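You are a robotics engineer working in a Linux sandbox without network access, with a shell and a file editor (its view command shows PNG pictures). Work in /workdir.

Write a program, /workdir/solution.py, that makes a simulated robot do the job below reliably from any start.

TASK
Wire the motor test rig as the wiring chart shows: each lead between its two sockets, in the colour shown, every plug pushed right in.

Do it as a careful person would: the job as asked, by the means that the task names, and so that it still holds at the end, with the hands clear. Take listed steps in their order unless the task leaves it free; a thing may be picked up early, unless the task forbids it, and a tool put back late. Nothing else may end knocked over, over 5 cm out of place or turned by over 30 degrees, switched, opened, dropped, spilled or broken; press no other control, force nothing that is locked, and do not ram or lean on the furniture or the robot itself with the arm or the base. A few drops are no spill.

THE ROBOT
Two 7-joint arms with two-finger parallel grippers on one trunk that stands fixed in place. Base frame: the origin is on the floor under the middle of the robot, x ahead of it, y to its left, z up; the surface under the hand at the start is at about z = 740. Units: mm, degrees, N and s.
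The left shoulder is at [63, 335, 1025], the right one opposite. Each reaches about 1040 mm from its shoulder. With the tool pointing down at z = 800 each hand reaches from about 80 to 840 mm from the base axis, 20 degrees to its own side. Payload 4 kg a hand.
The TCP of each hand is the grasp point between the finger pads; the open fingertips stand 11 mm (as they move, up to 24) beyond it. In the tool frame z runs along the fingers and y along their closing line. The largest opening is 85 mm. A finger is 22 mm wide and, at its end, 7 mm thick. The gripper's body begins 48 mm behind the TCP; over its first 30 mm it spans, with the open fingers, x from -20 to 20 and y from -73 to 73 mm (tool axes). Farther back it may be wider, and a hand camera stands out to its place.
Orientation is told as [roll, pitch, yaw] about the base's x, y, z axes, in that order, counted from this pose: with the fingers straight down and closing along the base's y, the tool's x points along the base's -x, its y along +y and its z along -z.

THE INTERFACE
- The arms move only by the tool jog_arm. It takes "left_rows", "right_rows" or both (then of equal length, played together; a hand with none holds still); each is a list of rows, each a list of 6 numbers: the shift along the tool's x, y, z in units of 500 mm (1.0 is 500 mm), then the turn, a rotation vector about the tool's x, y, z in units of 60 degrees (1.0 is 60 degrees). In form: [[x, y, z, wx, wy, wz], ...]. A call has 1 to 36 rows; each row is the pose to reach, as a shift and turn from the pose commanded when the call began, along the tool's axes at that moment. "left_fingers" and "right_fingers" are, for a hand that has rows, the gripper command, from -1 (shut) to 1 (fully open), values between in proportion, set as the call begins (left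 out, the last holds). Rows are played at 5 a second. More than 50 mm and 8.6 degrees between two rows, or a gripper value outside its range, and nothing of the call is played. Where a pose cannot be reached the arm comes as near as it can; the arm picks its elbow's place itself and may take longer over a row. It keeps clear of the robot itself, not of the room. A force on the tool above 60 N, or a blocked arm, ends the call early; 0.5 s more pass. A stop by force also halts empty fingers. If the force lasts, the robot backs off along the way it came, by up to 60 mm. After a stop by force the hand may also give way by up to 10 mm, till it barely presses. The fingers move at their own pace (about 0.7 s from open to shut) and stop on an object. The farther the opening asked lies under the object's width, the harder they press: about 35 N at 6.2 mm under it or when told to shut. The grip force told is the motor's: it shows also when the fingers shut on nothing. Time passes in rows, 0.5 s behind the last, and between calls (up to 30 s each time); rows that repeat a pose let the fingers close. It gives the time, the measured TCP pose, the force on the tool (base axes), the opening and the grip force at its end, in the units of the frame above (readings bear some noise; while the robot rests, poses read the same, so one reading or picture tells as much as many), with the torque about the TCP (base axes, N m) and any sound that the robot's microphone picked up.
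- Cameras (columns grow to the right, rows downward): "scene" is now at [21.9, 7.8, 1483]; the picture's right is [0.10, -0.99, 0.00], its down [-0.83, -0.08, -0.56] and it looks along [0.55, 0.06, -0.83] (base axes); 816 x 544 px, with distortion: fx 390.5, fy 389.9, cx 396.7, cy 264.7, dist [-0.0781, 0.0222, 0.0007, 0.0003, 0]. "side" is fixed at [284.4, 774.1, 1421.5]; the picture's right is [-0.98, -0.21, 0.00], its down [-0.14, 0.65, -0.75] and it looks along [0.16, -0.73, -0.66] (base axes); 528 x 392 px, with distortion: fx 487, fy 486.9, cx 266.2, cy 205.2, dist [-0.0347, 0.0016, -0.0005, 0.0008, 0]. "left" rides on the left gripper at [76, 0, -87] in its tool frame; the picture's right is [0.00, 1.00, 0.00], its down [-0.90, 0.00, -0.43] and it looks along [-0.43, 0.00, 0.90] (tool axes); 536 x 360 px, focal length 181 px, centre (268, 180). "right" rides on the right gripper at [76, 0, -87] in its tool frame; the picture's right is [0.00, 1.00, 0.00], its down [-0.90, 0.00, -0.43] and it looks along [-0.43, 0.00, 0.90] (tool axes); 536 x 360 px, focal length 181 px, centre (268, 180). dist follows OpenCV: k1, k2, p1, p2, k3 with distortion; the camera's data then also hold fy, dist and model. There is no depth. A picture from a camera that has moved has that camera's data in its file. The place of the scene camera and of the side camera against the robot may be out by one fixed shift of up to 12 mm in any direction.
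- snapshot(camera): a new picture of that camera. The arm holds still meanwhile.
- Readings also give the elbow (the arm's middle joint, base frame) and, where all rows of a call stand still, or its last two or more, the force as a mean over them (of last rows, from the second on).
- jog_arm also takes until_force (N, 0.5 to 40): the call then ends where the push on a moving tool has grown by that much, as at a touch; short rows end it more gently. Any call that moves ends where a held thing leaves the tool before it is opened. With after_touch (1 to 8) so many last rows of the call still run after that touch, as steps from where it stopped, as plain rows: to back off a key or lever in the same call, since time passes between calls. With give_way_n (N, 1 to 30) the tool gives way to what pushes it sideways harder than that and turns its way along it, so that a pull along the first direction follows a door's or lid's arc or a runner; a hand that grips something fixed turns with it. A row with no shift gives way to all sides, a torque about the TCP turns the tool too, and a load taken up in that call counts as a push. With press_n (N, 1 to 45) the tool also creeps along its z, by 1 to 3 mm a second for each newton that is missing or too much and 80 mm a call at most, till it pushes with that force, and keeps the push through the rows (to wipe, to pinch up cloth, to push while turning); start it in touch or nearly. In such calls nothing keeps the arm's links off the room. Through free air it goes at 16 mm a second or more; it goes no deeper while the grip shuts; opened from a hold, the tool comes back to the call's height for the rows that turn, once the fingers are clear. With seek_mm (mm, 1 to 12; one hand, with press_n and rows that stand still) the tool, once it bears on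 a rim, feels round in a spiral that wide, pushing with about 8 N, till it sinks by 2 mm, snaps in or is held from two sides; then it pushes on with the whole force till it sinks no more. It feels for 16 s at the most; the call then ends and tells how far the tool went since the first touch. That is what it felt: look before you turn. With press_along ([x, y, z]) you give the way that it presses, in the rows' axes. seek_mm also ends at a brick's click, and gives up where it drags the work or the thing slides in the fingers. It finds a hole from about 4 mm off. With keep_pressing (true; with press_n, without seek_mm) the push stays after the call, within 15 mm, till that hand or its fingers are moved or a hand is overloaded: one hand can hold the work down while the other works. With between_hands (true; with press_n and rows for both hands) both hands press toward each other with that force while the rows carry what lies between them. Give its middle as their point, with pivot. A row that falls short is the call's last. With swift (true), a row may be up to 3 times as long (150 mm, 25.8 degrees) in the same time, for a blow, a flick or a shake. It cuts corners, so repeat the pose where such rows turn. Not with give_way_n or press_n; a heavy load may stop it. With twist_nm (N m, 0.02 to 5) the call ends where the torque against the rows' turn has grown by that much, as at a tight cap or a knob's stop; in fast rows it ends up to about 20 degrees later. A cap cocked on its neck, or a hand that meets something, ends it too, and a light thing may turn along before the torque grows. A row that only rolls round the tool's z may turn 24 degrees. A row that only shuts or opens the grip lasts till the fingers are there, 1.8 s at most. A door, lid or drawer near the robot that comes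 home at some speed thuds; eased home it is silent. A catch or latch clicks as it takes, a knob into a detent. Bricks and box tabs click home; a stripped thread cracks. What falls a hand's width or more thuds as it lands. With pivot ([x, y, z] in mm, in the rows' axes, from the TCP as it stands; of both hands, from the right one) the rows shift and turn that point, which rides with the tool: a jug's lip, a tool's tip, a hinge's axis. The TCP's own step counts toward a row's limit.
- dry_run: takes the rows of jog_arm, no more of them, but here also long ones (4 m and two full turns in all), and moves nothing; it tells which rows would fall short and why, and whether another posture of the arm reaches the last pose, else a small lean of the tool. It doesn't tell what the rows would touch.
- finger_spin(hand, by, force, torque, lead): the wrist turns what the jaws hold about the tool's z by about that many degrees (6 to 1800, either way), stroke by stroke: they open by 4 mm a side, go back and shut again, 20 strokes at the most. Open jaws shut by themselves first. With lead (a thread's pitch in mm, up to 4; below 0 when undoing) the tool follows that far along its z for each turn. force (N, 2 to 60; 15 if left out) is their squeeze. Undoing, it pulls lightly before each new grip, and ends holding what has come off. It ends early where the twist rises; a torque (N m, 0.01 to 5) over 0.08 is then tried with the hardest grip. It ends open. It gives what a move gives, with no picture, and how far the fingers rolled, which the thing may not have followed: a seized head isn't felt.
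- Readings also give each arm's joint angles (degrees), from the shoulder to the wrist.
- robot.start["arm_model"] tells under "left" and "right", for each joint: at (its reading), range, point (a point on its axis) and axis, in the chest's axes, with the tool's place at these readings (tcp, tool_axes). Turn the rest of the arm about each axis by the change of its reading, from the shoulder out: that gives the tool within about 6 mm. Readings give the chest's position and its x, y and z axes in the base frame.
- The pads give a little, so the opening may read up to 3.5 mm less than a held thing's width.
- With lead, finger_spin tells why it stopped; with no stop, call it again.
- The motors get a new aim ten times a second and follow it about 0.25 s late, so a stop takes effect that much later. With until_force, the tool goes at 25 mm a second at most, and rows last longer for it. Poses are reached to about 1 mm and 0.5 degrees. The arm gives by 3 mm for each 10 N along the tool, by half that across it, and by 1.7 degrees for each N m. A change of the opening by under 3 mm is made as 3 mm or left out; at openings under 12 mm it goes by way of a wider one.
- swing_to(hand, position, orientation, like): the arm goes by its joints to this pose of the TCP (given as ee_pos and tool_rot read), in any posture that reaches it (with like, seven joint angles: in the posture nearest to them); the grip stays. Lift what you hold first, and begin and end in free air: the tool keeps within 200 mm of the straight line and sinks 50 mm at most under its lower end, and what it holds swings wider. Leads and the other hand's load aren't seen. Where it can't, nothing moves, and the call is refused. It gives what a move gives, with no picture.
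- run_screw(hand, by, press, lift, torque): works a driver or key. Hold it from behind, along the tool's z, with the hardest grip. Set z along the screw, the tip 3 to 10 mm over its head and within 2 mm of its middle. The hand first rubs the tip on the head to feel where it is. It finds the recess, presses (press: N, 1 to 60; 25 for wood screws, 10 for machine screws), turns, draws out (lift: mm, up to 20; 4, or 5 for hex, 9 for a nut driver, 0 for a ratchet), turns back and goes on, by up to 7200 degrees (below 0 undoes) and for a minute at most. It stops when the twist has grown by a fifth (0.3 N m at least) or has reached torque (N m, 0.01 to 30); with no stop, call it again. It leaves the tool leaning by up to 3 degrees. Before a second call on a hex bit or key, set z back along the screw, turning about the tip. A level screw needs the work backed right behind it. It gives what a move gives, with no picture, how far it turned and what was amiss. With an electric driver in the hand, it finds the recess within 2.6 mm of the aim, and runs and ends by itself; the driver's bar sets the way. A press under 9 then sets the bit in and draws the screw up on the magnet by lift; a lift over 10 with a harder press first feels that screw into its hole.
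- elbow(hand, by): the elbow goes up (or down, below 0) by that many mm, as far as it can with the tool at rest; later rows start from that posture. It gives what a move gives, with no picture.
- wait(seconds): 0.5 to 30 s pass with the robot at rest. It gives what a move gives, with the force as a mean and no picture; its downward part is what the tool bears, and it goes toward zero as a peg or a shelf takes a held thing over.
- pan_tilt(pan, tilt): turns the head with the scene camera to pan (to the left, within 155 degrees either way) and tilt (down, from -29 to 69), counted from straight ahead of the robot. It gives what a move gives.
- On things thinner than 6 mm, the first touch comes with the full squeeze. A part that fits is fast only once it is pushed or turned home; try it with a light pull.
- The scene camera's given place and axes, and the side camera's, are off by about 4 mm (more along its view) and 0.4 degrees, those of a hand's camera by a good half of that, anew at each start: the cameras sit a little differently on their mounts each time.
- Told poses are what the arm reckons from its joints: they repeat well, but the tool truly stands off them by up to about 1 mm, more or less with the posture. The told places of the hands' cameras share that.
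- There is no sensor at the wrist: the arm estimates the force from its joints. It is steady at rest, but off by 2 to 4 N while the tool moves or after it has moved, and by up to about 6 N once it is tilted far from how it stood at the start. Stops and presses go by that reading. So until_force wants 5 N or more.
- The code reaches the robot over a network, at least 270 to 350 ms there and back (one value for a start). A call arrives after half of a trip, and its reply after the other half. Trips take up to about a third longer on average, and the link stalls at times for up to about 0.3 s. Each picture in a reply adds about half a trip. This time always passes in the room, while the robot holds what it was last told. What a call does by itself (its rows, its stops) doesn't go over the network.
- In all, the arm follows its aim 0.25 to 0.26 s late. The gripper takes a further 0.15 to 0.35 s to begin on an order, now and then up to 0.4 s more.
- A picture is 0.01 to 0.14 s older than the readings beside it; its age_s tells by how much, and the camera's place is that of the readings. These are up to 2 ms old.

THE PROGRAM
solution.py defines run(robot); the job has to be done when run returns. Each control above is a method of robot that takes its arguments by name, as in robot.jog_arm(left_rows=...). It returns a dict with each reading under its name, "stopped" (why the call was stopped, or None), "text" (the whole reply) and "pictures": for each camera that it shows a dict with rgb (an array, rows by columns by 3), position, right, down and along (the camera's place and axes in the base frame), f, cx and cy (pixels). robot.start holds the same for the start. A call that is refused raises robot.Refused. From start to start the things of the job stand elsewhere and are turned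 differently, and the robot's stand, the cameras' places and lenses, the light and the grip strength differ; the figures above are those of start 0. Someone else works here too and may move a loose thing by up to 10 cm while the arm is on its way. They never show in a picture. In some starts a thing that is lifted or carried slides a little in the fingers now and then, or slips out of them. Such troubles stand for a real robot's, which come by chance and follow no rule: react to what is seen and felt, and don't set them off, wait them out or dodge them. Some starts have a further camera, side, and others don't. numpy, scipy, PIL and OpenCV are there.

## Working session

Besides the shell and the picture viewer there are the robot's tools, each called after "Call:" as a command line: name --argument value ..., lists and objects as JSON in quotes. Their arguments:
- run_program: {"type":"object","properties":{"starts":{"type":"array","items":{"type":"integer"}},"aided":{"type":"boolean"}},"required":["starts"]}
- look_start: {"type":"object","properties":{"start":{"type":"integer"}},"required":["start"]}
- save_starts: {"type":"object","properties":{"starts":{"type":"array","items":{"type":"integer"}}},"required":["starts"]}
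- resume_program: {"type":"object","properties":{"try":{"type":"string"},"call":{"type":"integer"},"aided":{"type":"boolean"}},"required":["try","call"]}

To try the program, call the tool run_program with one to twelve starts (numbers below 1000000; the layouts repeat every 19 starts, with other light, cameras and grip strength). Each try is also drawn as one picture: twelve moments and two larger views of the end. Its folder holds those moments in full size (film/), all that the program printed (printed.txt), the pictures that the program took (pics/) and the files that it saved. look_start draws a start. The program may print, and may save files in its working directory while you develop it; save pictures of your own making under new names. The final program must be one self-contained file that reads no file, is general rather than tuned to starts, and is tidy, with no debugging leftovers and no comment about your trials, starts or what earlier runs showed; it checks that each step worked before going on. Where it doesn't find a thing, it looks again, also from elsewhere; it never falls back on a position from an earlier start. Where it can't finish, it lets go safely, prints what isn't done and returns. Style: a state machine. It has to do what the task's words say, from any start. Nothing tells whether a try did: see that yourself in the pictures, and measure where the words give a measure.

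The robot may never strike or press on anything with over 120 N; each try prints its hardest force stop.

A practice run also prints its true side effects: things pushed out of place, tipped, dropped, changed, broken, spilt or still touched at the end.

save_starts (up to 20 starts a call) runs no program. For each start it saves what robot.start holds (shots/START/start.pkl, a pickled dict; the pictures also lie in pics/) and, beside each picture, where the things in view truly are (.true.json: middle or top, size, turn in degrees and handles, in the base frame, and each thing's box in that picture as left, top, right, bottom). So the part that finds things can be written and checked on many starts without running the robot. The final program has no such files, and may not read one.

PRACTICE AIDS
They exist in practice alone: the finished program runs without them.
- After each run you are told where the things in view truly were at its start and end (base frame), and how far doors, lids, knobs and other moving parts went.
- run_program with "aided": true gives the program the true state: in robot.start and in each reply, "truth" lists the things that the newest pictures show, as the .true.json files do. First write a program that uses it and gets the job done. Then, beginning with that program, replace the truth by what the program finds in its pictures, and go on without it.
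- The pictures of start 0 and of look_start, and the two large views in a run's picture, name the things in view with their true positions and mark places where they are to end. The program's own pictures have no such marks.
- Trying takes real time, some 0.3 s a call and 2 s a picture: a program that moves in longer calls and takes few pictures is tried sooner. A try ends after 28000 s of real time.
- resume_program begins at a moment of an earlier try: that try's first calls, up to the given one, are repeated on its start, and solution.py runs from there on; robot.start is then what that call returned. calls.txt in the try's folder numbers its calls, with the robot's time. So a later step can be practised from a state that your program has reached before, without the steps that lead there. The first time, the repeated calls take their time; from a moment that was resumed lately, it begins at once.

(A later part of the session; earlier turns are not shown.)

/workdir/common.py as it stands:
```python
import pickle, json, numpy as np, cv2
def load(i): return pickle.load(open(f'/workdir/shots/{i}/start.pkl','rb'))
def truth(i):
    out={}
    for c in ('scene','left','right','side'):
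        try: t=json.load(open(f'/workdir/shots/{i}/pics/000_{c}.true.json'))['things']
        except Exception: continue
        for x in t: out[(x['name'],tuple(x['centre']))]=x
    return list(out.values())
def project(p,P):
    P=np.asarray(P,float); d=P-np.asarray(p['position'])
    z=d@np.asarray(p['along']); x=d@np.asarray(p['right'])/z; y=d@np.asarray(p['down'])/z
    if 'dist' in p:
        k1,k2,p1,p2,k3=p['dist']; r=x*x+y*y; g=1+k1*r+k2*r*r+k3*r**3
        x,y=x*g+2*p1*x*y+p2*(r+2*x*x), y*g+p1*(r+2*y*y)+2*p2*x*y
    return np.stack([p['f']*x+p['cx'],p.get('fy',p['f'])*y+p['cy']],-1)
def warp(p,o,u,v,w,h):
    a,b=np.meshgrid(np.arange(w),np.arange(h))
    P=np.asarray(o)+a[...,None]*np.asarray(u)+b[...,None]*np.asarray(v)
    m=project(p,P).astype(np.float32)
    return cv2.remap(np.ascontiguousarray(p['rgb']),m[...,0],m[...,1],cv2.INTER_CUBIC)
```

View /workdir/v/m1.png

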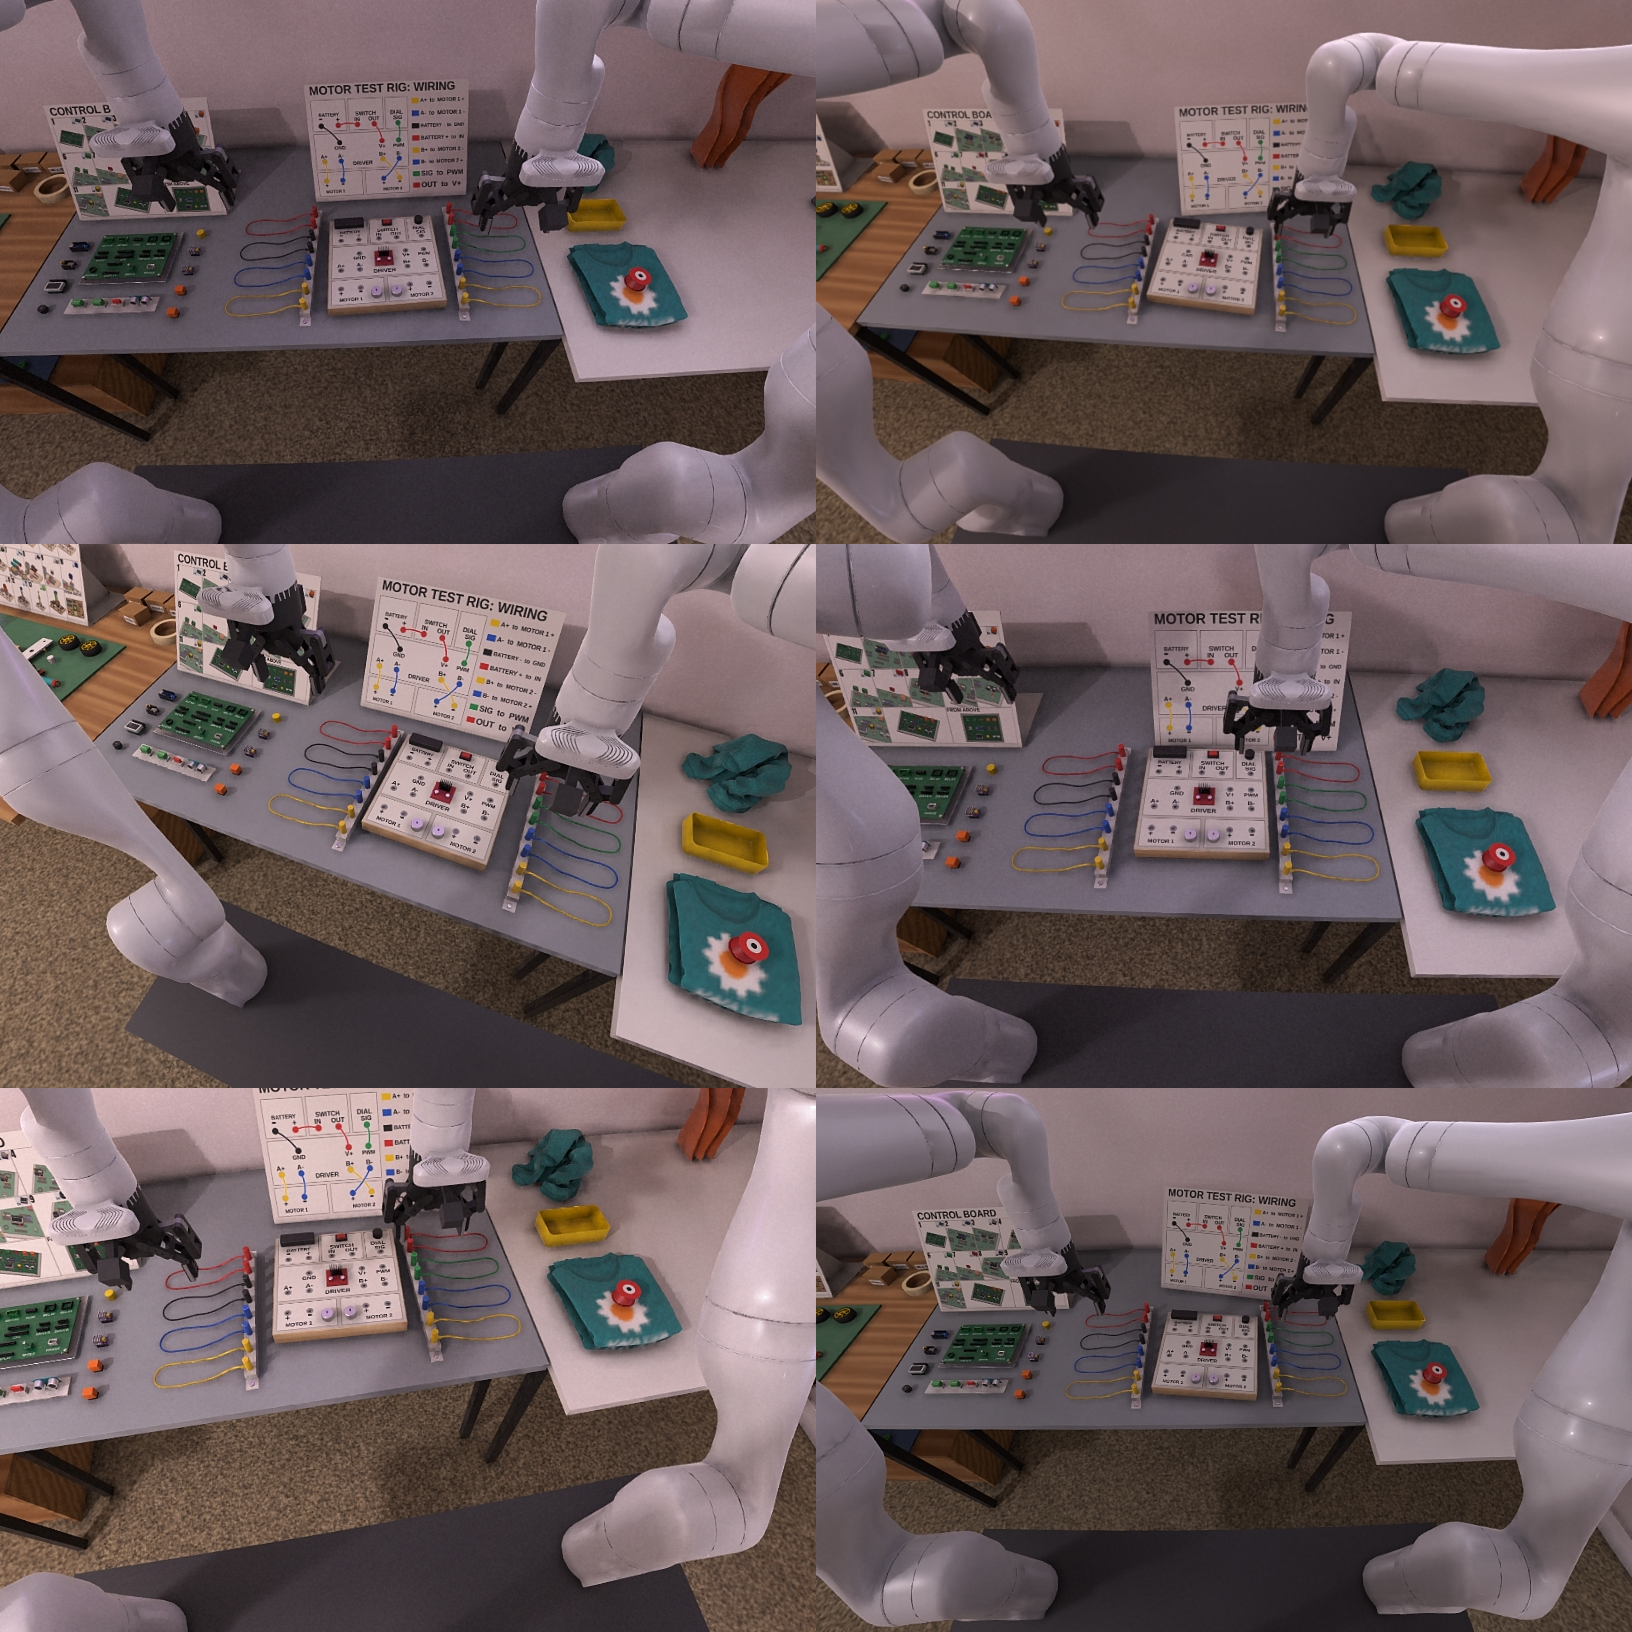

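```bash
cd /workdir; python3 -c "
from common import *
ims=[]
for i in range(19):
    d=load(i); T=truth(i)
    y=[t for t in T if t['name']=='yellow plug'][0]['centre']
    im=warp(d['pictures']['scene'],[y[0]+700,y[1]+200,755],[0,-1.9,0],[-1.9,0,0],400,420)
    cv2.putText(im,str(i),(5,20),0,0.7,(255,255,0),2)
    ims.append(im)
    for t in T:
        if 'plug' in t['name'] and (t['tilt']!=0 or t['centre'][2]!=766): print(i,t)
ims.append(ims[0]*0)
cv2.imwrite('v/a.png',np.vstack([np.hstack(ims[k*5:k*5+5]) for k in range(4)])[...,::-1])
d=load(15)
cv2.imwrite('v/b.png',np.hstack([cv2.resize(d['pictures'][c]['rgb'],(900,620),interpolation=cv2.INTER_CUBIC) for c in ('left','side')])[...,::-1])
for t in truth(15): print(t)
"
```

```text
15 {'name': 'red plug', 'centre': [660.0, 105.0, 746.0], 'size': [13.0, 13.0, 47.0], 'yaw': -120.0, 'tilt': 90, 'foot_top_z': [740.0, 753.0]}
{'name': 'yellow lead', 'centre': [446.0, 233.0, 748.0], 'corners': [[428.0, 309.0, 742.0], [426.0, 142.0, 766.0], [466.0, 142.0, 766.0], [463.0, 308.0, 742.0]], 'top_z': 767.0, 'box': [77, 214, 134, 233]}
{'name': 'yellow plug', 'centre': [426.0, 130.0, 766.0], 'size': [13.0, 13.0, 47.0], 'yaw': 90.0, 'tilt': 0, 'foot_top_z': [743.0, 790.0], 'box': [114, 221, 124, 239]}
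{'name': 'yellow plug', 'centre': [466.0, 130.0, 766.0], 'size': [13.0, 13.0, 47.0], 'yaw': 90.0, 'tilt': 0, 'foot_top_z': [743.0, 790.0], 'box': [133, 215, 142, 233]}
{'name': 'blue lead', 'centre': [526.0, 232.0, 748.0], 'corners': [[509.0, 308.0, 742.0], [506.0, 142.0, 766.0], [546.0, 142.0, 766.0], [544.0, 304.0, 742.0]], 'top_z': 767.0, 'box': [111, 204, 168, 222]}
{'name': 'blue plug', 'centre': [506.0, 130.0, 766.0], 'size': [13.0, 13.0, 47.0], 'yaw': 90.0, 'tilt': 0, 'foot_top_z': [743.0, 790.0], 'box': [151, 210, 159, 227]}
{'name': 'blue plug', 'centre': [546.0, 130.0, 766.0], 'size': [13.0, 13.0, 47.0], 'yaw': 90.0, 'tilt': 0, 'foot_top_z': [743.0, 790.0], 'box': [167, 204, 176, 221]}
{'name': 'black lead', 'centre': [606.0, 233.0, 748.0], 'corners': [[585.0, 306.0, 742.0], [586.0, 142.0, 766.0], [626.0, 142.0, 766.0], [622.0, 307.0, 742.0]], 'top_z': 767.0, 'box': [142, 196, 199, 211]}
{'name': 'black plug', 'centre': [586.0, 130.0, 766.0], 'size': [13.0, 13.0, 47.0], 'yaw': 90.0, 'tilt': 0, 'foot_top_z': [743.0, 790.0], 'box': [183, 199, 191, 216]}
{'name': 'black plug', 'centre': [626.0, 130.0, 766.0], 'size': [13.0, 13.0, 47.0], 'yaw': 90.0, 'tilt': 0, 'foot_top_z': [743.0, 790.0], 'box': [198, 195, 206, 210]}
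{'name': 'red lead', 'centre': [642.0, 193.0, 755.0], 'corners': [[585.0, 242.0, 744.0], [660.0, 104.0, 766.0], [706.0, 142.0, 766.0], [620.0, 262.0, 745.0]], 'top_z': 781.0, 'box': [157, 193, 227, 209]}
{'name': 'red plug', 'centre': [660.0, 105.0, 746.0], 'size': [13.0, 13.0, 47.0], 'yaw': -120.0, 'tilt': 90, 'foot_top_z': [740.0, 753.0]}
{'name': 'red plug', 'centre': [706.0, 130.0, 766.0], 'size': [13.0, 13.0, 47.0], 'yaw': 90.0, 'tilt': 0, 'foot_top_z': [743.0, 790.0], 'box': [226, 186, 235, 201]}
{'name': 'yellow lead', 'centre': [446.0, -323.0, 748.0], 'corners': [[426.0, -232.0, 766.0], [429.0, -398.0, 742.0], [463.0, -398.0, 742.0], [466.0, -232.0, 766.0]], 'top_z': 767.0, 'box': [253, 298, 365, 379]}
{'name': 'yellow plug', 'centre': [426.0, -220.0, 766.0], 'size': [13.0, 13.0, 47.0], 'yaw': -90.0, 'tilt': 0, 'foot_top_z': [743.0, 790.0], 'box': [242, 291, 254, 314]}
{'name': 'yellow plug', 'centre': [466.0, -220.0, 766.0], 'size': [13.0, 13.0, 47.0], 'yaw': -90.0, 'tilt': 0, 'foot_top_z': [743.0, 790.0], 'box': [262, 280, 274, 303]}
{'name': 'blue lead', 'centre': [526.0, -323.0, 748.0], 'corners': [[506.0, -232.0, 766.0], [508.0, -399.0, 742.0], [542.0, -403.0, 742.0], [546.0, -232.0, 766.0]], 'top_z': 767.0, 'box': [291, 279, 401, 351]}
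```

View /workdir/v/a.png

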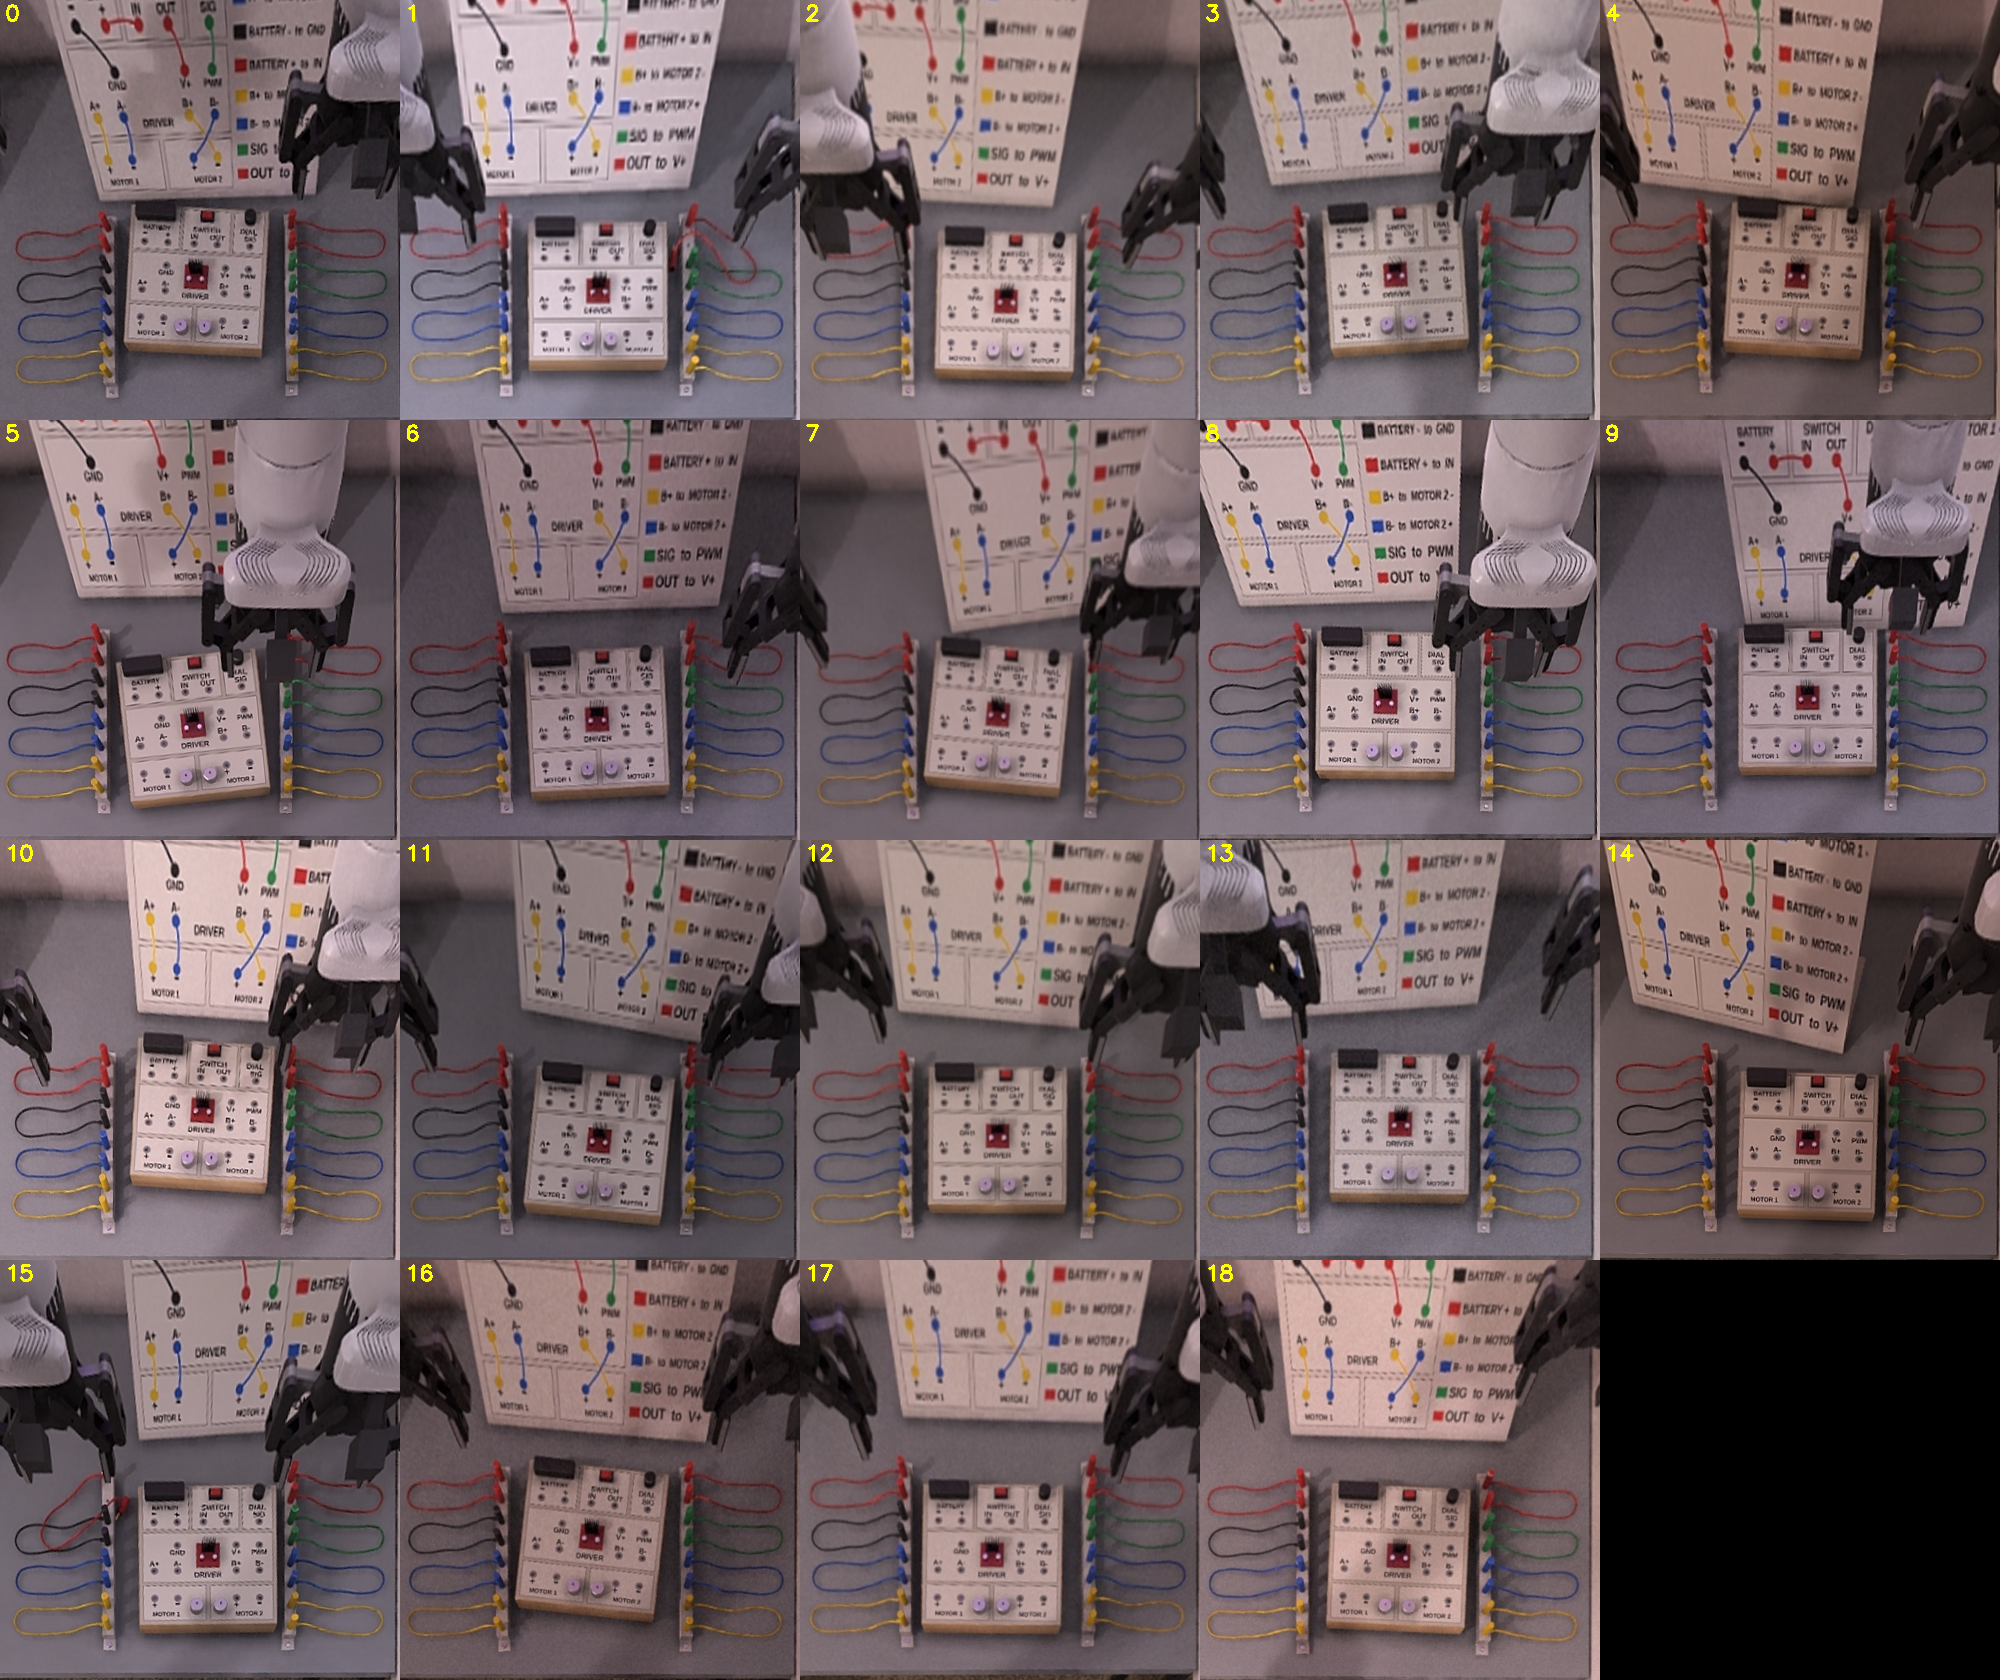

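View /workdir/v/b.png

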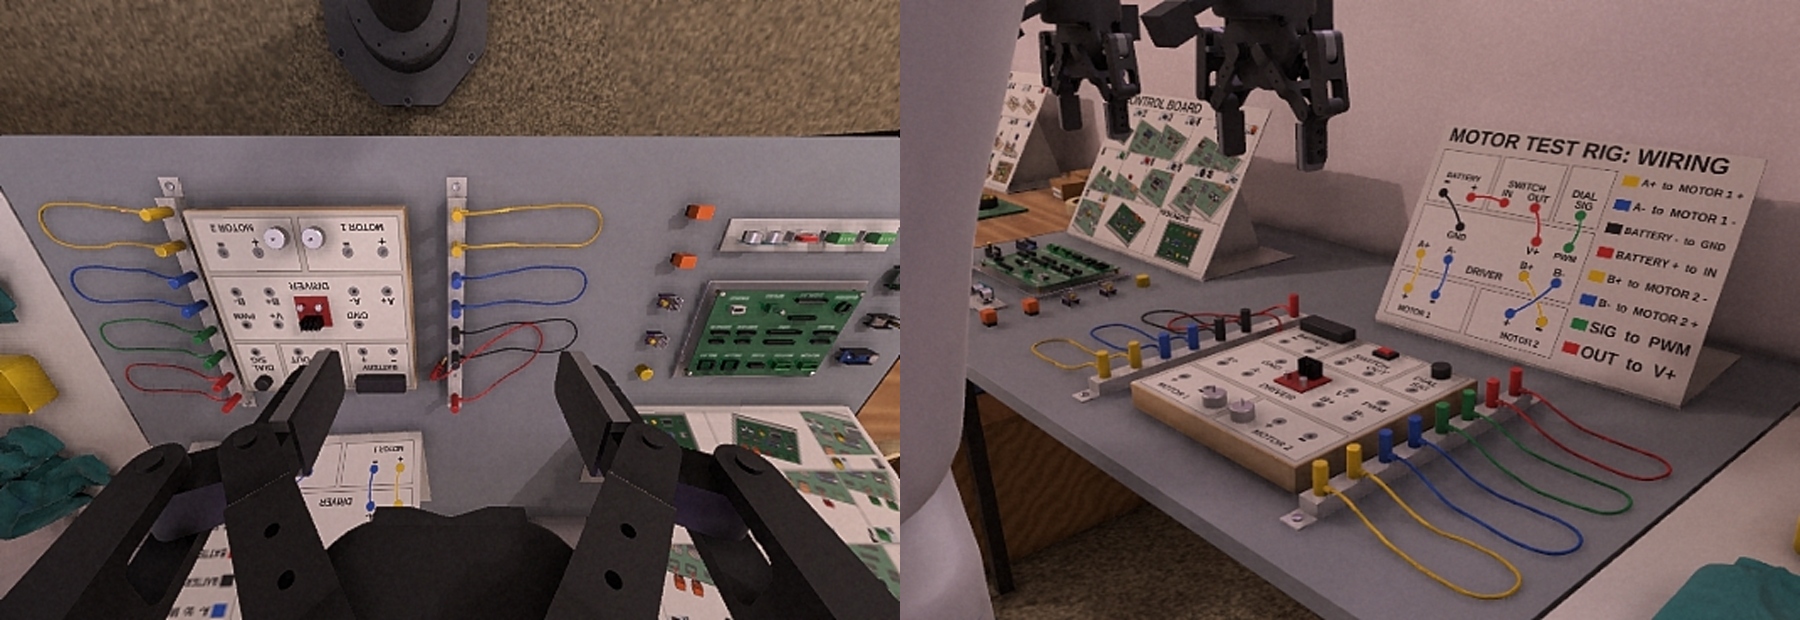

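Call:
save_starts --starts '[20,34,39,53,58,72,19,21,22,23,24,25,26,27,28,29,30,31,32,33]'

```text
shots/20: start.pkl, pics/000_scene.true.json, pics/000_right.true.json, pics/000_left.true.json, pics/000_side.true.json
shots/34: start.pkl, pics/000_scene.true.json, pics/000_right.true.json, pics/000_left.true.json, pics/000_side.true.json
shots/39: start.pkl, pics/000_scene.true.json, pics/000_right.true.json, pics/000_left.true.json, pics/000_side.true.json
shots/53: start.pkl, pics/000_scene.true.json, pics/000_right.true.json, pics/000_left.true.json, pics/000_side.true.json
shots/58: start.pkl, pics/000_scene.true.json, pics/000_right.true.json, pics/000_left.true.json, pics/000_side.true.json
shots/72: start.pkl, pics/000_scene.true.json, pics/000_right.true.json, pics/000_left.true.json, pics/000_side.true.json
shots/19: start.pkl, pics/000_scene.true.json, pics/000_right.true.json, pics/000_left.true.json, pics/000_side.true.json
shots/21: start.pkl, pics/000_scene.true.json, pics/000_right.true.json, pics/000_left.true.json, pics/000_side.true.json
shots/22: start.pkl, pics/000_scene.true.json, pics/000_right.true.json, pics/000_left.true.json, pics/000_side.true.json
shots/23: start.pkl, pics/000_scene.true.json, pics/000_right.true.json, pics/000_left.true.json, pics/000_side.true.json
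shots/24: start.pkl, pics/000_scene.true.json, pics/000_right.true.json, pics/000_left.true.json, pics/000_side.true.json
shots/25: start.pkl, pics/000_scene.true.json, pics/000_right.true.json, pics/000_left.true.json, pics/000_side.true.json
shots/26: start.pkl, pics/000_scene.true.json, pics/000_right.true.json, pics/000_left.true.json, pics/000_side.true.json
shots/27: start.pkl, pics/000_scene.true.json, pics/000_right.true.json, pics/000_left.true.json, pics/000_side.true.json
shots/28: start.pkl, pics/000_scene.true.json, pics/000_right.true.json, pics/000_left.true.json, pics/000_side.true.json
shots/29: start.pkl, pics/000_scene.true.json, pics/000_right.true.json, pics/000_left.true.json, pics/000_side.true.json
shots/30: start.pkl, pics/000_scene.true.json, pics/000_right.true.json, pics/000_left.true.json, pics/000_side.true.json
shots/31: start.pkl, pics/000_scene.true.json, pics/000_right.true.json, pics/000_left.true.json, pics/000_side.true.json
shots/32: start.pkl, pics/000_scene.true.json, pics/000_right.true.json, pics/000_left.true.json, pics/000_side.true.json
shots/33: start.pkl, pics/000_scene.true.json, pics/000_right.true.json, pics/000_left.true.json, pics/000_side.true.json
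```

```bash
cd /workdir; python3 -c "
from common import *
ims=[]
for i in [20, 34, 39, 53, 58, 72, 19, 21, 22, 23, 24, 25, 26, 27, 28, 29, 30, 31, 32, 33]:
    d=load(i); T=truth(i)
    y=[t for t in T if t['name']=='yellow plug'][0]['centre']
    print(i,i%19,y,d['left_ee_pos'],d['right_ee_pos'],list(d['pictures']))
    im=warp(d['pictures']['scene'],[y[0]+500,y[1]+200,755],[0,-1.9,0],[-1.9,0,0],400,310)
    cv2.putText(im,str(i),(5,20),0,0.7,(255,255,0),2)
    ims.append(im)
    for t in T:
        if 'plug' in t['name'] and (t['tilt']!=0 or t['centre'][2]!=766): print(i,t)
cv2.imwrite('v/a.png',np.vstack([np.hstack(ims[k*5:k*5+5]) for k in range(4)])[...,::-1])
"
```

```text
20 1 [526.0, 80.0, 766.0] [425.6, 175.1, 1062.1] [468.6, -275.9, 1034.4] ['scene', 'right', 'left', 'side']
34 15 [426.0, 130.0, 766.0] [522.7, 148.0, 1013.7] [475.7, -263.6, 1033.6] ['scene', 'right', 'left', 'side']
34 {'name': 'red plug', 'centre': [660.0, 106.0, 746.0], 'size': [13.0, 13.0, 47.0], 'yaw': -120.0, 'tilt': 90, 'foot_top_z': [740.0, 753.0], 'box': [121, 283, 138, 291]}
39 1 [526.0, 80.0, 766.0] [436.4, 145.1, 1078.9] [484.6, -246.6, 996.0] ['scene', 'right', 'left', 'side']
53 15 [426.0, 130.0, 766.0] [521.5, 152.7, 1000.1] [482.4, -250.4, 1057.6] ['scene', 'right', 'left', 'side']
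53 {'name': 'red plug', 'centre': [660.0, 106.0, 746.0], 'size': [13.0, 13.0, 47.0], 'yaw': -120.0, 'tilt': 90, 'foot_top_z': [740.0, 753.0], 'box': [214, 159, 231, 166]}
58 1 [526.0, 80.0, 766.0] [505.0, 201.2, 1053.4] [505.4, -329.5, 1009.7] ['scene', 'right', 'left', 'side']
72 15 [426.0, 130.0, 766.0] [503.8, 203.8, 1020.5] [486.7, -241.8, 1049.8] ['scene', 'right', 'left', 'side']
72 {'name': 'red plug', 'centre': [660.0, 106.0, 746.0], 'size': [13.0, 13.0, 47.0], 'yaw': -120.0, 'tilt': 90, 'foot_top_z': [740.0, 753.0], 'box': [123, 271, 134, 279]}
19 0 [376.0, 280.0, 766.0] [493.7, 366.3, 1001.8] [455.2, -65.8, 1097.1] ['scene', 'right', 'left', 'side']
21 2 [476.0, 80.0, 766.0] [446.4, 110.8, 1056.3] [538.1, -322.1, 991.9] ['scene', 'right', 'left', 'side']
22 3 [426.0, 230.0, 766.0] [523.8, 341.4, 1007.1] [510.1, -187.4, 993.6] ['scene', 'right', 'left', 'side']
23 4 [476.0, 180.0, 766.0] [508.7, 191.8, 990.3] [522.5, -149.0, 1007.8] ['scene', 'right', 'left', 'side']
24 5 [376.0, 280.0, 766.0] [488.7, 392.3, 1034.0] [375.3, -25.7, 1052.5] ['scene', 'right', 'left', 'side']
25 6 [476.0, 180.0, 766.0] [403.6, 220.6, 1095.5] [516.4, -166.6, 989.7] ['scene', 'right', 'left', 'side']
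26 7 [476.0, 230.0, 766.0] [544.4, 317.5, 996.4] [525.6, -135.8, 1026.9] ['scene', 'right', 'left', 'side']
27 8 [376.0, 280.0, 766.0] [500.7, 377.4, 1006.2] [459.1, -27.0, 990.1] ['scene', 'right', 'left', 'side']
28 9 [376.0, 230.0, 766.0] [406.4, 214.7, 1084.2] [450.3, -93.9, 1050.1] ['scene', 'right', 'left', 'side']
29 10 [476.0, 180.0, 766.0] [402.0, 223.7, 1097.1] [499.3, -215.2, 1029.1] ['scene', 'right', 'left', 'side']
30 11 [476.0, 180.0, 766.0] [481.8, 251.5, 1038.1] [507.8, -193.6, 1037.0] ['scene', 'right', 'left', 'side']
31 12 [426.0, 180.0, 766.0] [497.7, 218.0, 1051.3] [525.1, -139.7, 996.3] ['scene', 'right', 'left', 'side']
32 13 [426.0, 80.0, 766.0] [532.7, 106.5, 1012.4] [497.4, -331.5, 1004.7] ['scene', 'right', 'left', 'side']
33 14 [426.0, 180.0, 766.0] [496.3, 221.6, 1048.9] [431.1, -159.4, 1054.1] ['scene', 'right', 'left', 'side']
```

View /workdir/v/a.png

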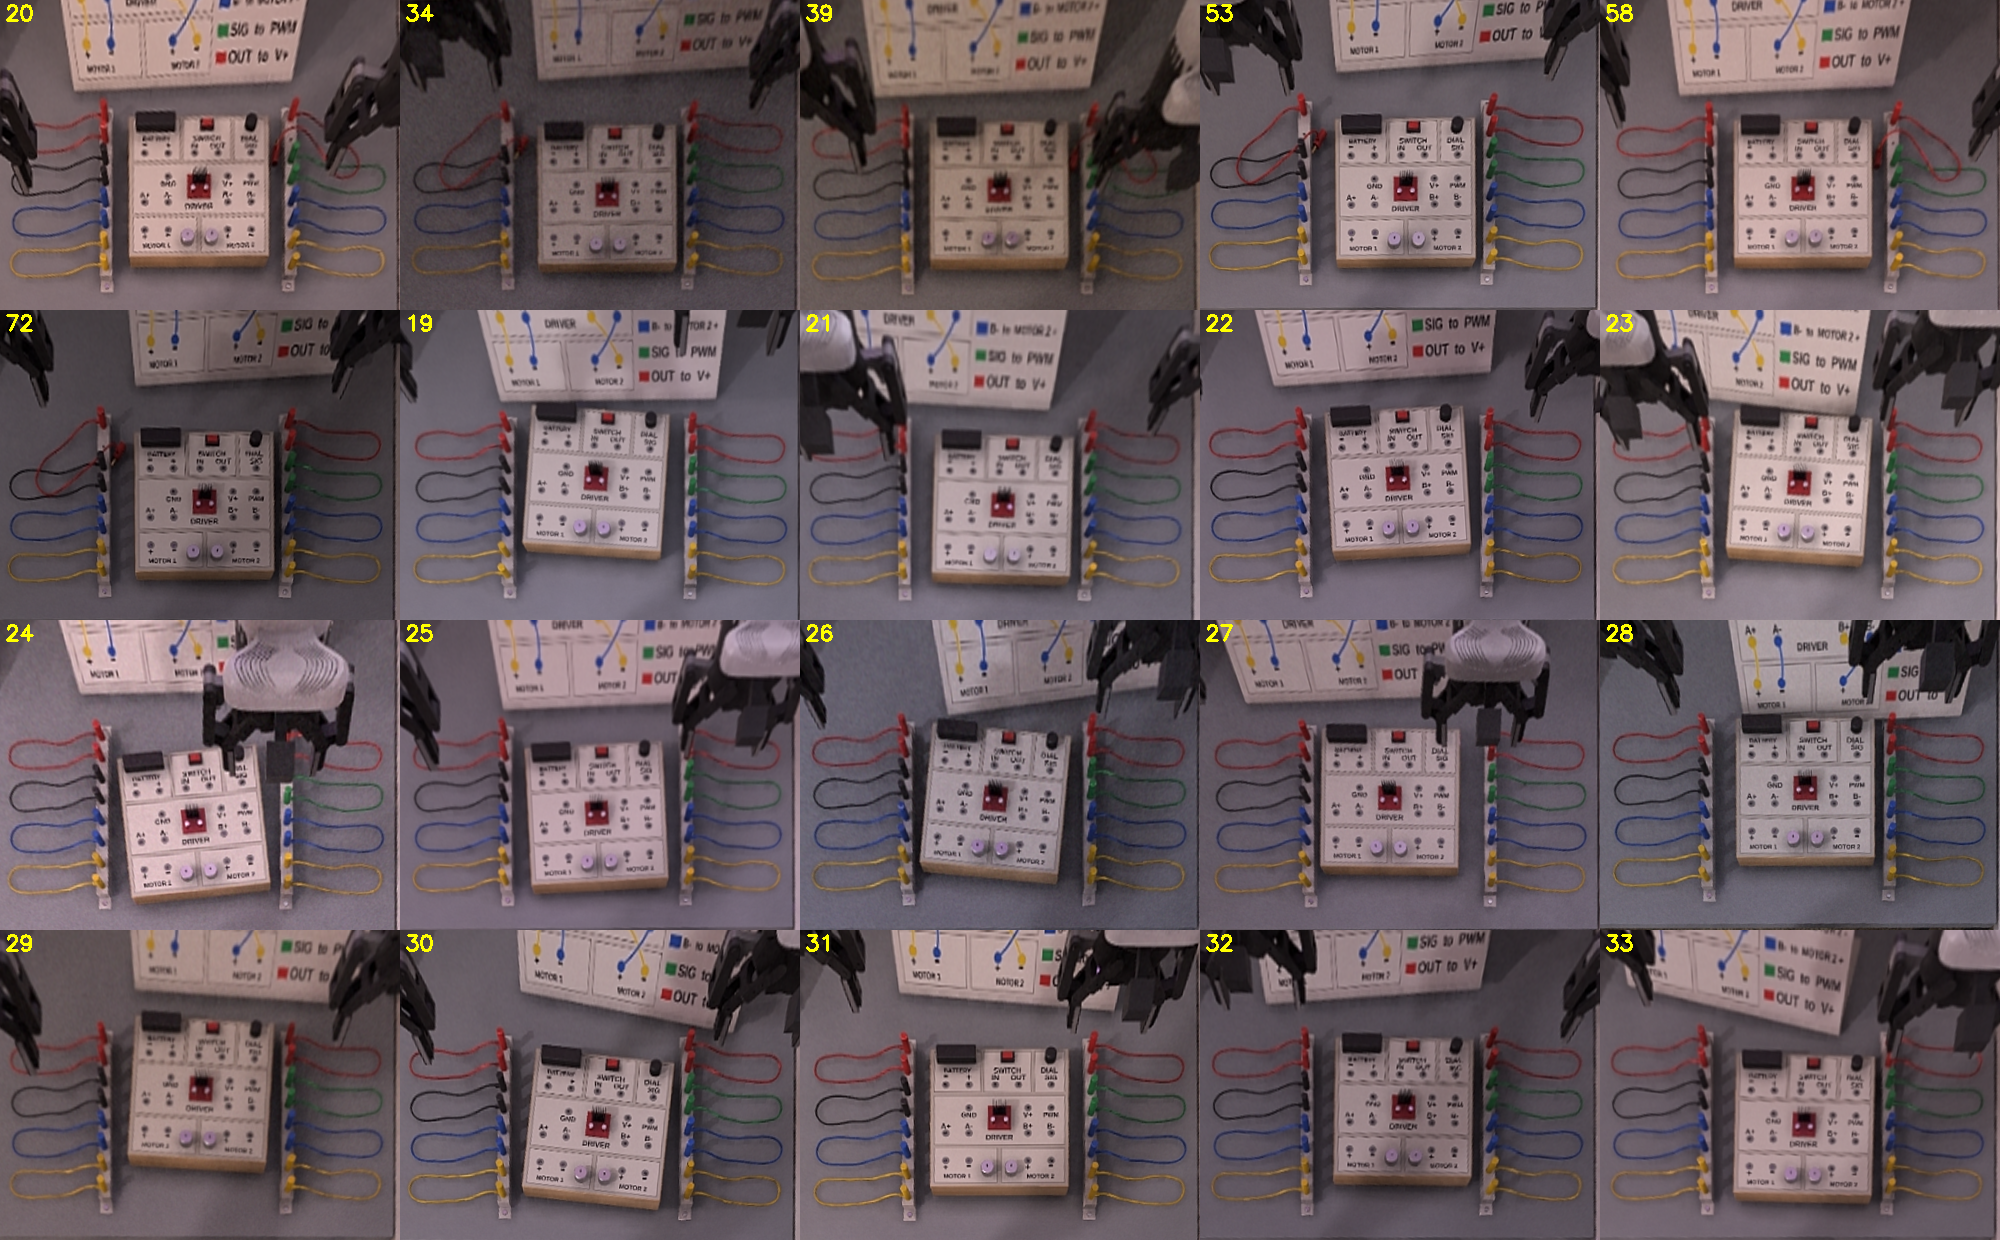

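```bash
cd /workdir; cat > base.py <<'E'
import pickle, time
import numpy as np
from scipy.spatial.transform import Rotation as Rot
R0=np.diag([-1.,1,-1])
def rmat(rpy): return Rot.from_euler('xyz',rpy,degrees=True).as_matrix()@R0
class Bot:
    def __init__(s,robot):
        s.r=robot; s.last=robot.start; s.log=[]
        s.cmd={h:s.pose(h) for h in ('left','right')}
    def pose(s,h): return np.array(s.last[h+'_ee_pos'],float),rmat(s.last[h+'_tool_rot'])
    def sync(s,h): s.cmd[h]=s.pose(h)
    def say(s,h,tag):
        l=s.last; print(tag,h,'t',l['t'],l[h+'_ee_pos'],l[h+'_tool_rot'],'F',l[h+'_wrist_force'],'open',l[h+'_opening'],l[h+'_finger_force'],'stop',l['stopped'],'pics',list(l.get('pictures',{})),[round(a) for a in l[h+'_joint angles']])
    def move(s,h,p,R=None,step=30,hold=1,grip=None,tag='move',**kw):
        p0,Ra=s.cmd[h]; p=np.array(p,float); R=Ra if R is None else R
        d=Ra.T@(p-p0); w=Rot.from_matrix(Ra.T@R).as_rotvec(degrees=True)
        n=int(max(1,np.ceil(np.linalg.norm(d)/step),np.ceil(np.linalg.norm(w)/8)))
        rows=[list(np.r_[d/500,w/60]*min(1,(i+1)/n)) for i in range(n+hold)]
        rows=[[float(x) for x in r] for r in rows]
        a={h+'_rows':rows}
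        if grip is not None: a[h+'_fingers']=float(np.clip(grip/42.5-1,-1,1))
        t=time.time()
        s.last=s.r.jog_arm(**a,**kw); s.cmd[h]=(p,R)
        s.say(h,tag+' (%.1fs)'%(time.time()-t))
        if s.last['stopped'] or kw: s.sync(h); print(s.last['text'][:1200] if kw else '')
        return s.last
    def snap(s,c,tag=''):
        t=time.time()
        r=s.r.snapshot(camera=c); s.log.append((tag,c,r)); print('snap',c,tag,len(s.log)-1,'%.1fs'%(time.time()-t)); return r['pictures'][c]
    def save(s): pickle.dump(s.log,open('log.pkl','wb'))
E
cat base.py > solution.py; cat >> solution.py <<'E'
def run(robot):
    b=Bot(robot)
    b.move('right',[450,-250,1000]); print(b.last['text'])
    b.move('left',[600,105,950]); b.snap('left')
    for p,yaw in [([600,105,860],0),([560,160,830],0),([560,50,830],0),([640,160,830],0),([640,50,830],0),([500,160,830],0),([500,50,830],0),([530,105,850],-45),([530,105,850],-90),([530,105,850],45),([530,105,850],90)]:
        b.move('left',p,rmat([0,0,yaw])); b.snap('left')
    b.move('left',[376,280,850],rmat([0,0,0]),grip=30); b.snap('left')
    b.move('left',[376,280,815]); b.snap('left')
    b.move('left',[376,280,795]); b.snap('left')
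    b.move('left',[376,280,795],grip=0,hold=4); b.snap('left')
    for z in (798,802,810,820,850):
        b.move('left',[376,280,z],step=5); b.snap('left')
    b.snap('scene'); b.snap('side')
    b.move('left',[450,200,850]); b.snap('left'); b.snap('scene'); b.snap('side')
    b.save()
E
```

```text
(no output)
```

Call:
run_program --starts '[0]' --aided true

```text
start 0: the program ran to its end; ended at 62 s after 49 calls; force stops 0; side effects: none; picture: runs/003_start0/film.png
truly, at the start (base frame, mm): yellow lead middle [396.0, 383.0, 748.0]; yellow plug middle [376.0, 280.0, 766.0], turned 90.0 degrees; yellow plug middle [416.0, 280.0, 766.0], turned 90.0 degrees; blue lead middle [476.0, 382.0, 748.0]; blue plug middle [456.0, 280.0, 766.0], turned 90.0 degrees; blue plug middle [496.0, 280.0, 766.0], turned 90.0 degrees; black lead middle [556.0, 383.0, 748.0]; black plug middle [536.0, 280.0, 766.0], turned 90.0 degrees; black plug middle [576.0, 280.0, 766.0], turned 90.0 degrees; red lead middle [636.0, 383.0, 748.0]; red plug middle [616.0, 280.0, 766.0], turned 90.0 degrees; red plug middle [656.0, 280.0, 766.0], turned 90.0 degrees; yellow lead middle [396.0, -173.0, 748.0]; yellow plug middle [376.0, -70.0, 766.0], turned -90.0 degrees; yellow plug middle [416.0, -70.0, 766.0], turned -90.0 degrees; blue lead middle [476.0, -173.0, 748.0]
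truly, at the end (base frame, mm): yellow lead middle [396.0, 383.0, 748.0]; yellow plug middle [376.0, 280.0, 766.0], turned 90.0 degrees; yellow plug middle [416.0, 280.0, 766.0], turned 90.0 degrees; blue lead middle [476.0, 382.0, 748.0]; blue plug middle [456.0, 280.0, 766.0], turned 90.0 degrees; blue plug middle [496.0, 280.0, 766.0], turned 90.0 degrees; black lead middle [556.0, 383.0, 748.0]; black plug middle [536.0, 280.0, 766.0], turned 90.0 degrees; black plug middle [576.0, 280.0, 766.0], turned 90.0 degrees; red lead middle [636.0, 383.0, 748.0]; red plug middle [616.0, 280.0, 766.0], turned 90.0 degrees; red plug middle [656.0, 280.0, 766.0], turned 90.0 degrees; yellow lead middle [396.0, -173.0, 748.0]; yellow plug middle [376.0, -70.0, 766.0], turned -90.0 degrees; yellow plug middle [416.0, -70.0, 766.0], turned -90.0 degrees; blue lead middle [476.0, -173.0, 748.0]
 F [-0.1, 0.4, -0.1] open 85.2 0.1 stop None pics [] [71, 67, 82, 90, -67, 83, -164]
snap left  7 0.6s
move (0.6s) left t 25.8 [529.4, 105.1, 850.5] [0.0, -0.4, -45.1] F [1.6, -1.0, -0.1] open 85.2 0.0 stop None pics [] [63, 61, 77, 89, -60, 79, -115]
snap left  8 0.4s
move (0.6s) left t 28.6 [530.1, 105.2, 849.9] [0.0, 0.0, -90.1] F [0.6, -0.1, -0.6] open 85.2 0.1 stop None pics [] [61, 56, 69, 88, -54, 74, -74]
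snap left  9 0.6s
move (1.3s) left t 33.6 [529.3, 104.6, 850.1] [-0.1, 0.0, 23.6] F [1.6, 0.6, 0.6] open 85.2 0.1 stop None pics [] [62, 85, 110, 89, -85, 110, -175]
snap left  10 0.4s
move (0.5s) left t 35.2 [529.4, 104.6, 850.3] [-0.1, 0.0, 23.6] F [1.6, 0.6, 0.6] open 85.2 0.0 stop None pics [] [62, 85, 110, 89, -85, 110, -175]
snap left  11 0.3s
move (1.0s) left t 39.3 [628.7, 316.5, 850.1] [0.0, 0.1, -66.5] F [0.9, -1.5, -0.4] open 30.4 0.1 stop None pics [] [36, 73, 91, 77, -74, 95, -71]
snap left  12 0.6s
move (0.4s) left t 41.3 [628.6, 316.2, 815.3] [0.0, 0.2, -66.5] F [0.6, -1.5, 0.5] open 30.4 0.2 stop None pics [] [36, 76, 89, 79, -76, 92, -70]
snap left  13 0.4s
move (0.4s) left t 43.1 [628.5, 315.8, 794.8] [0.0, 0.1, -66.5] F [0.1, 0.2, 2.5] open 30.4 0.1 stop None pics [] [36, 78, 88, 80, -77, 90, -70]
snap left  14 0.3s
move (0.7s) left t 46.2 [628.5, 315.9, 795.0] [0.0, 0.2, -66.5] F [0.2, 0.2, 2.5] open 0.0 25.0 stop None pics [] [36, 78, 88, 80, -77, 90, -70]
snap left  15 0.6s
move (0.4s) left t 48.1 [628.3, 315.9, 798.1] [0.0, 0.1, -66.5] F [0.9, -1.2, -0.6] open 0.0 25.6 stop None pics [] [36, 77, 88, 80, -77, 90, -70]
snap left  16 0.3s
move (0.4s) left t 49.9 [628.1, 316.2, 801.9] [0.0, 0.1, -66.5] F [1.2, -0.5, -1.5] open 0.0 25.8 stop None pics [] [36, 77, 88, 80, -77, 90, -70]
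snap left  17 0.3s
move (0.4s) left t 51.9 [627.9, 316.2, 810.1] [0.0, 0.1, -66.5] F [0.6, -0.3, -0.8] open 0.0 25.4 stop None pics [] [36, 76, 88, 80, -76, 91, -70]
snap left  18 0.6s
move (0.4s) left t 54.0 [628.3, 316.3, 820.0] [0.0, 0.2, -66.4] F [0.4, -0.4, -1.0] open 0.0 25.8 stop None pics [] [36, 76, 90, 79, -76, 92, -70]
snap left  19 0.4s
move (0.6s) left t 56.9 [628.3, 316.1, 850.1] [0.0, 0.2, -66.5] F [1.4, -1.1, -1.2] open 0.0 25.9 stop None pics [] [36, 73, 90, 77, -73, 94, -71]
snap left  20 0.6s
snap scene  21 0.8s
snap side  22 0.5s
move (0.5s) left t 60.6 [584.1, 215.5, 850.3] [0.1, 0.2, -66.5] F [2.4, 1.1, 0.1] open 0.0 25.5 stop None pics [] [50, 73, 93, 85, -73, 94, -77]
snap left  23 0.3s
snap scene  24 0.8s
snap side  25 0.5s
```

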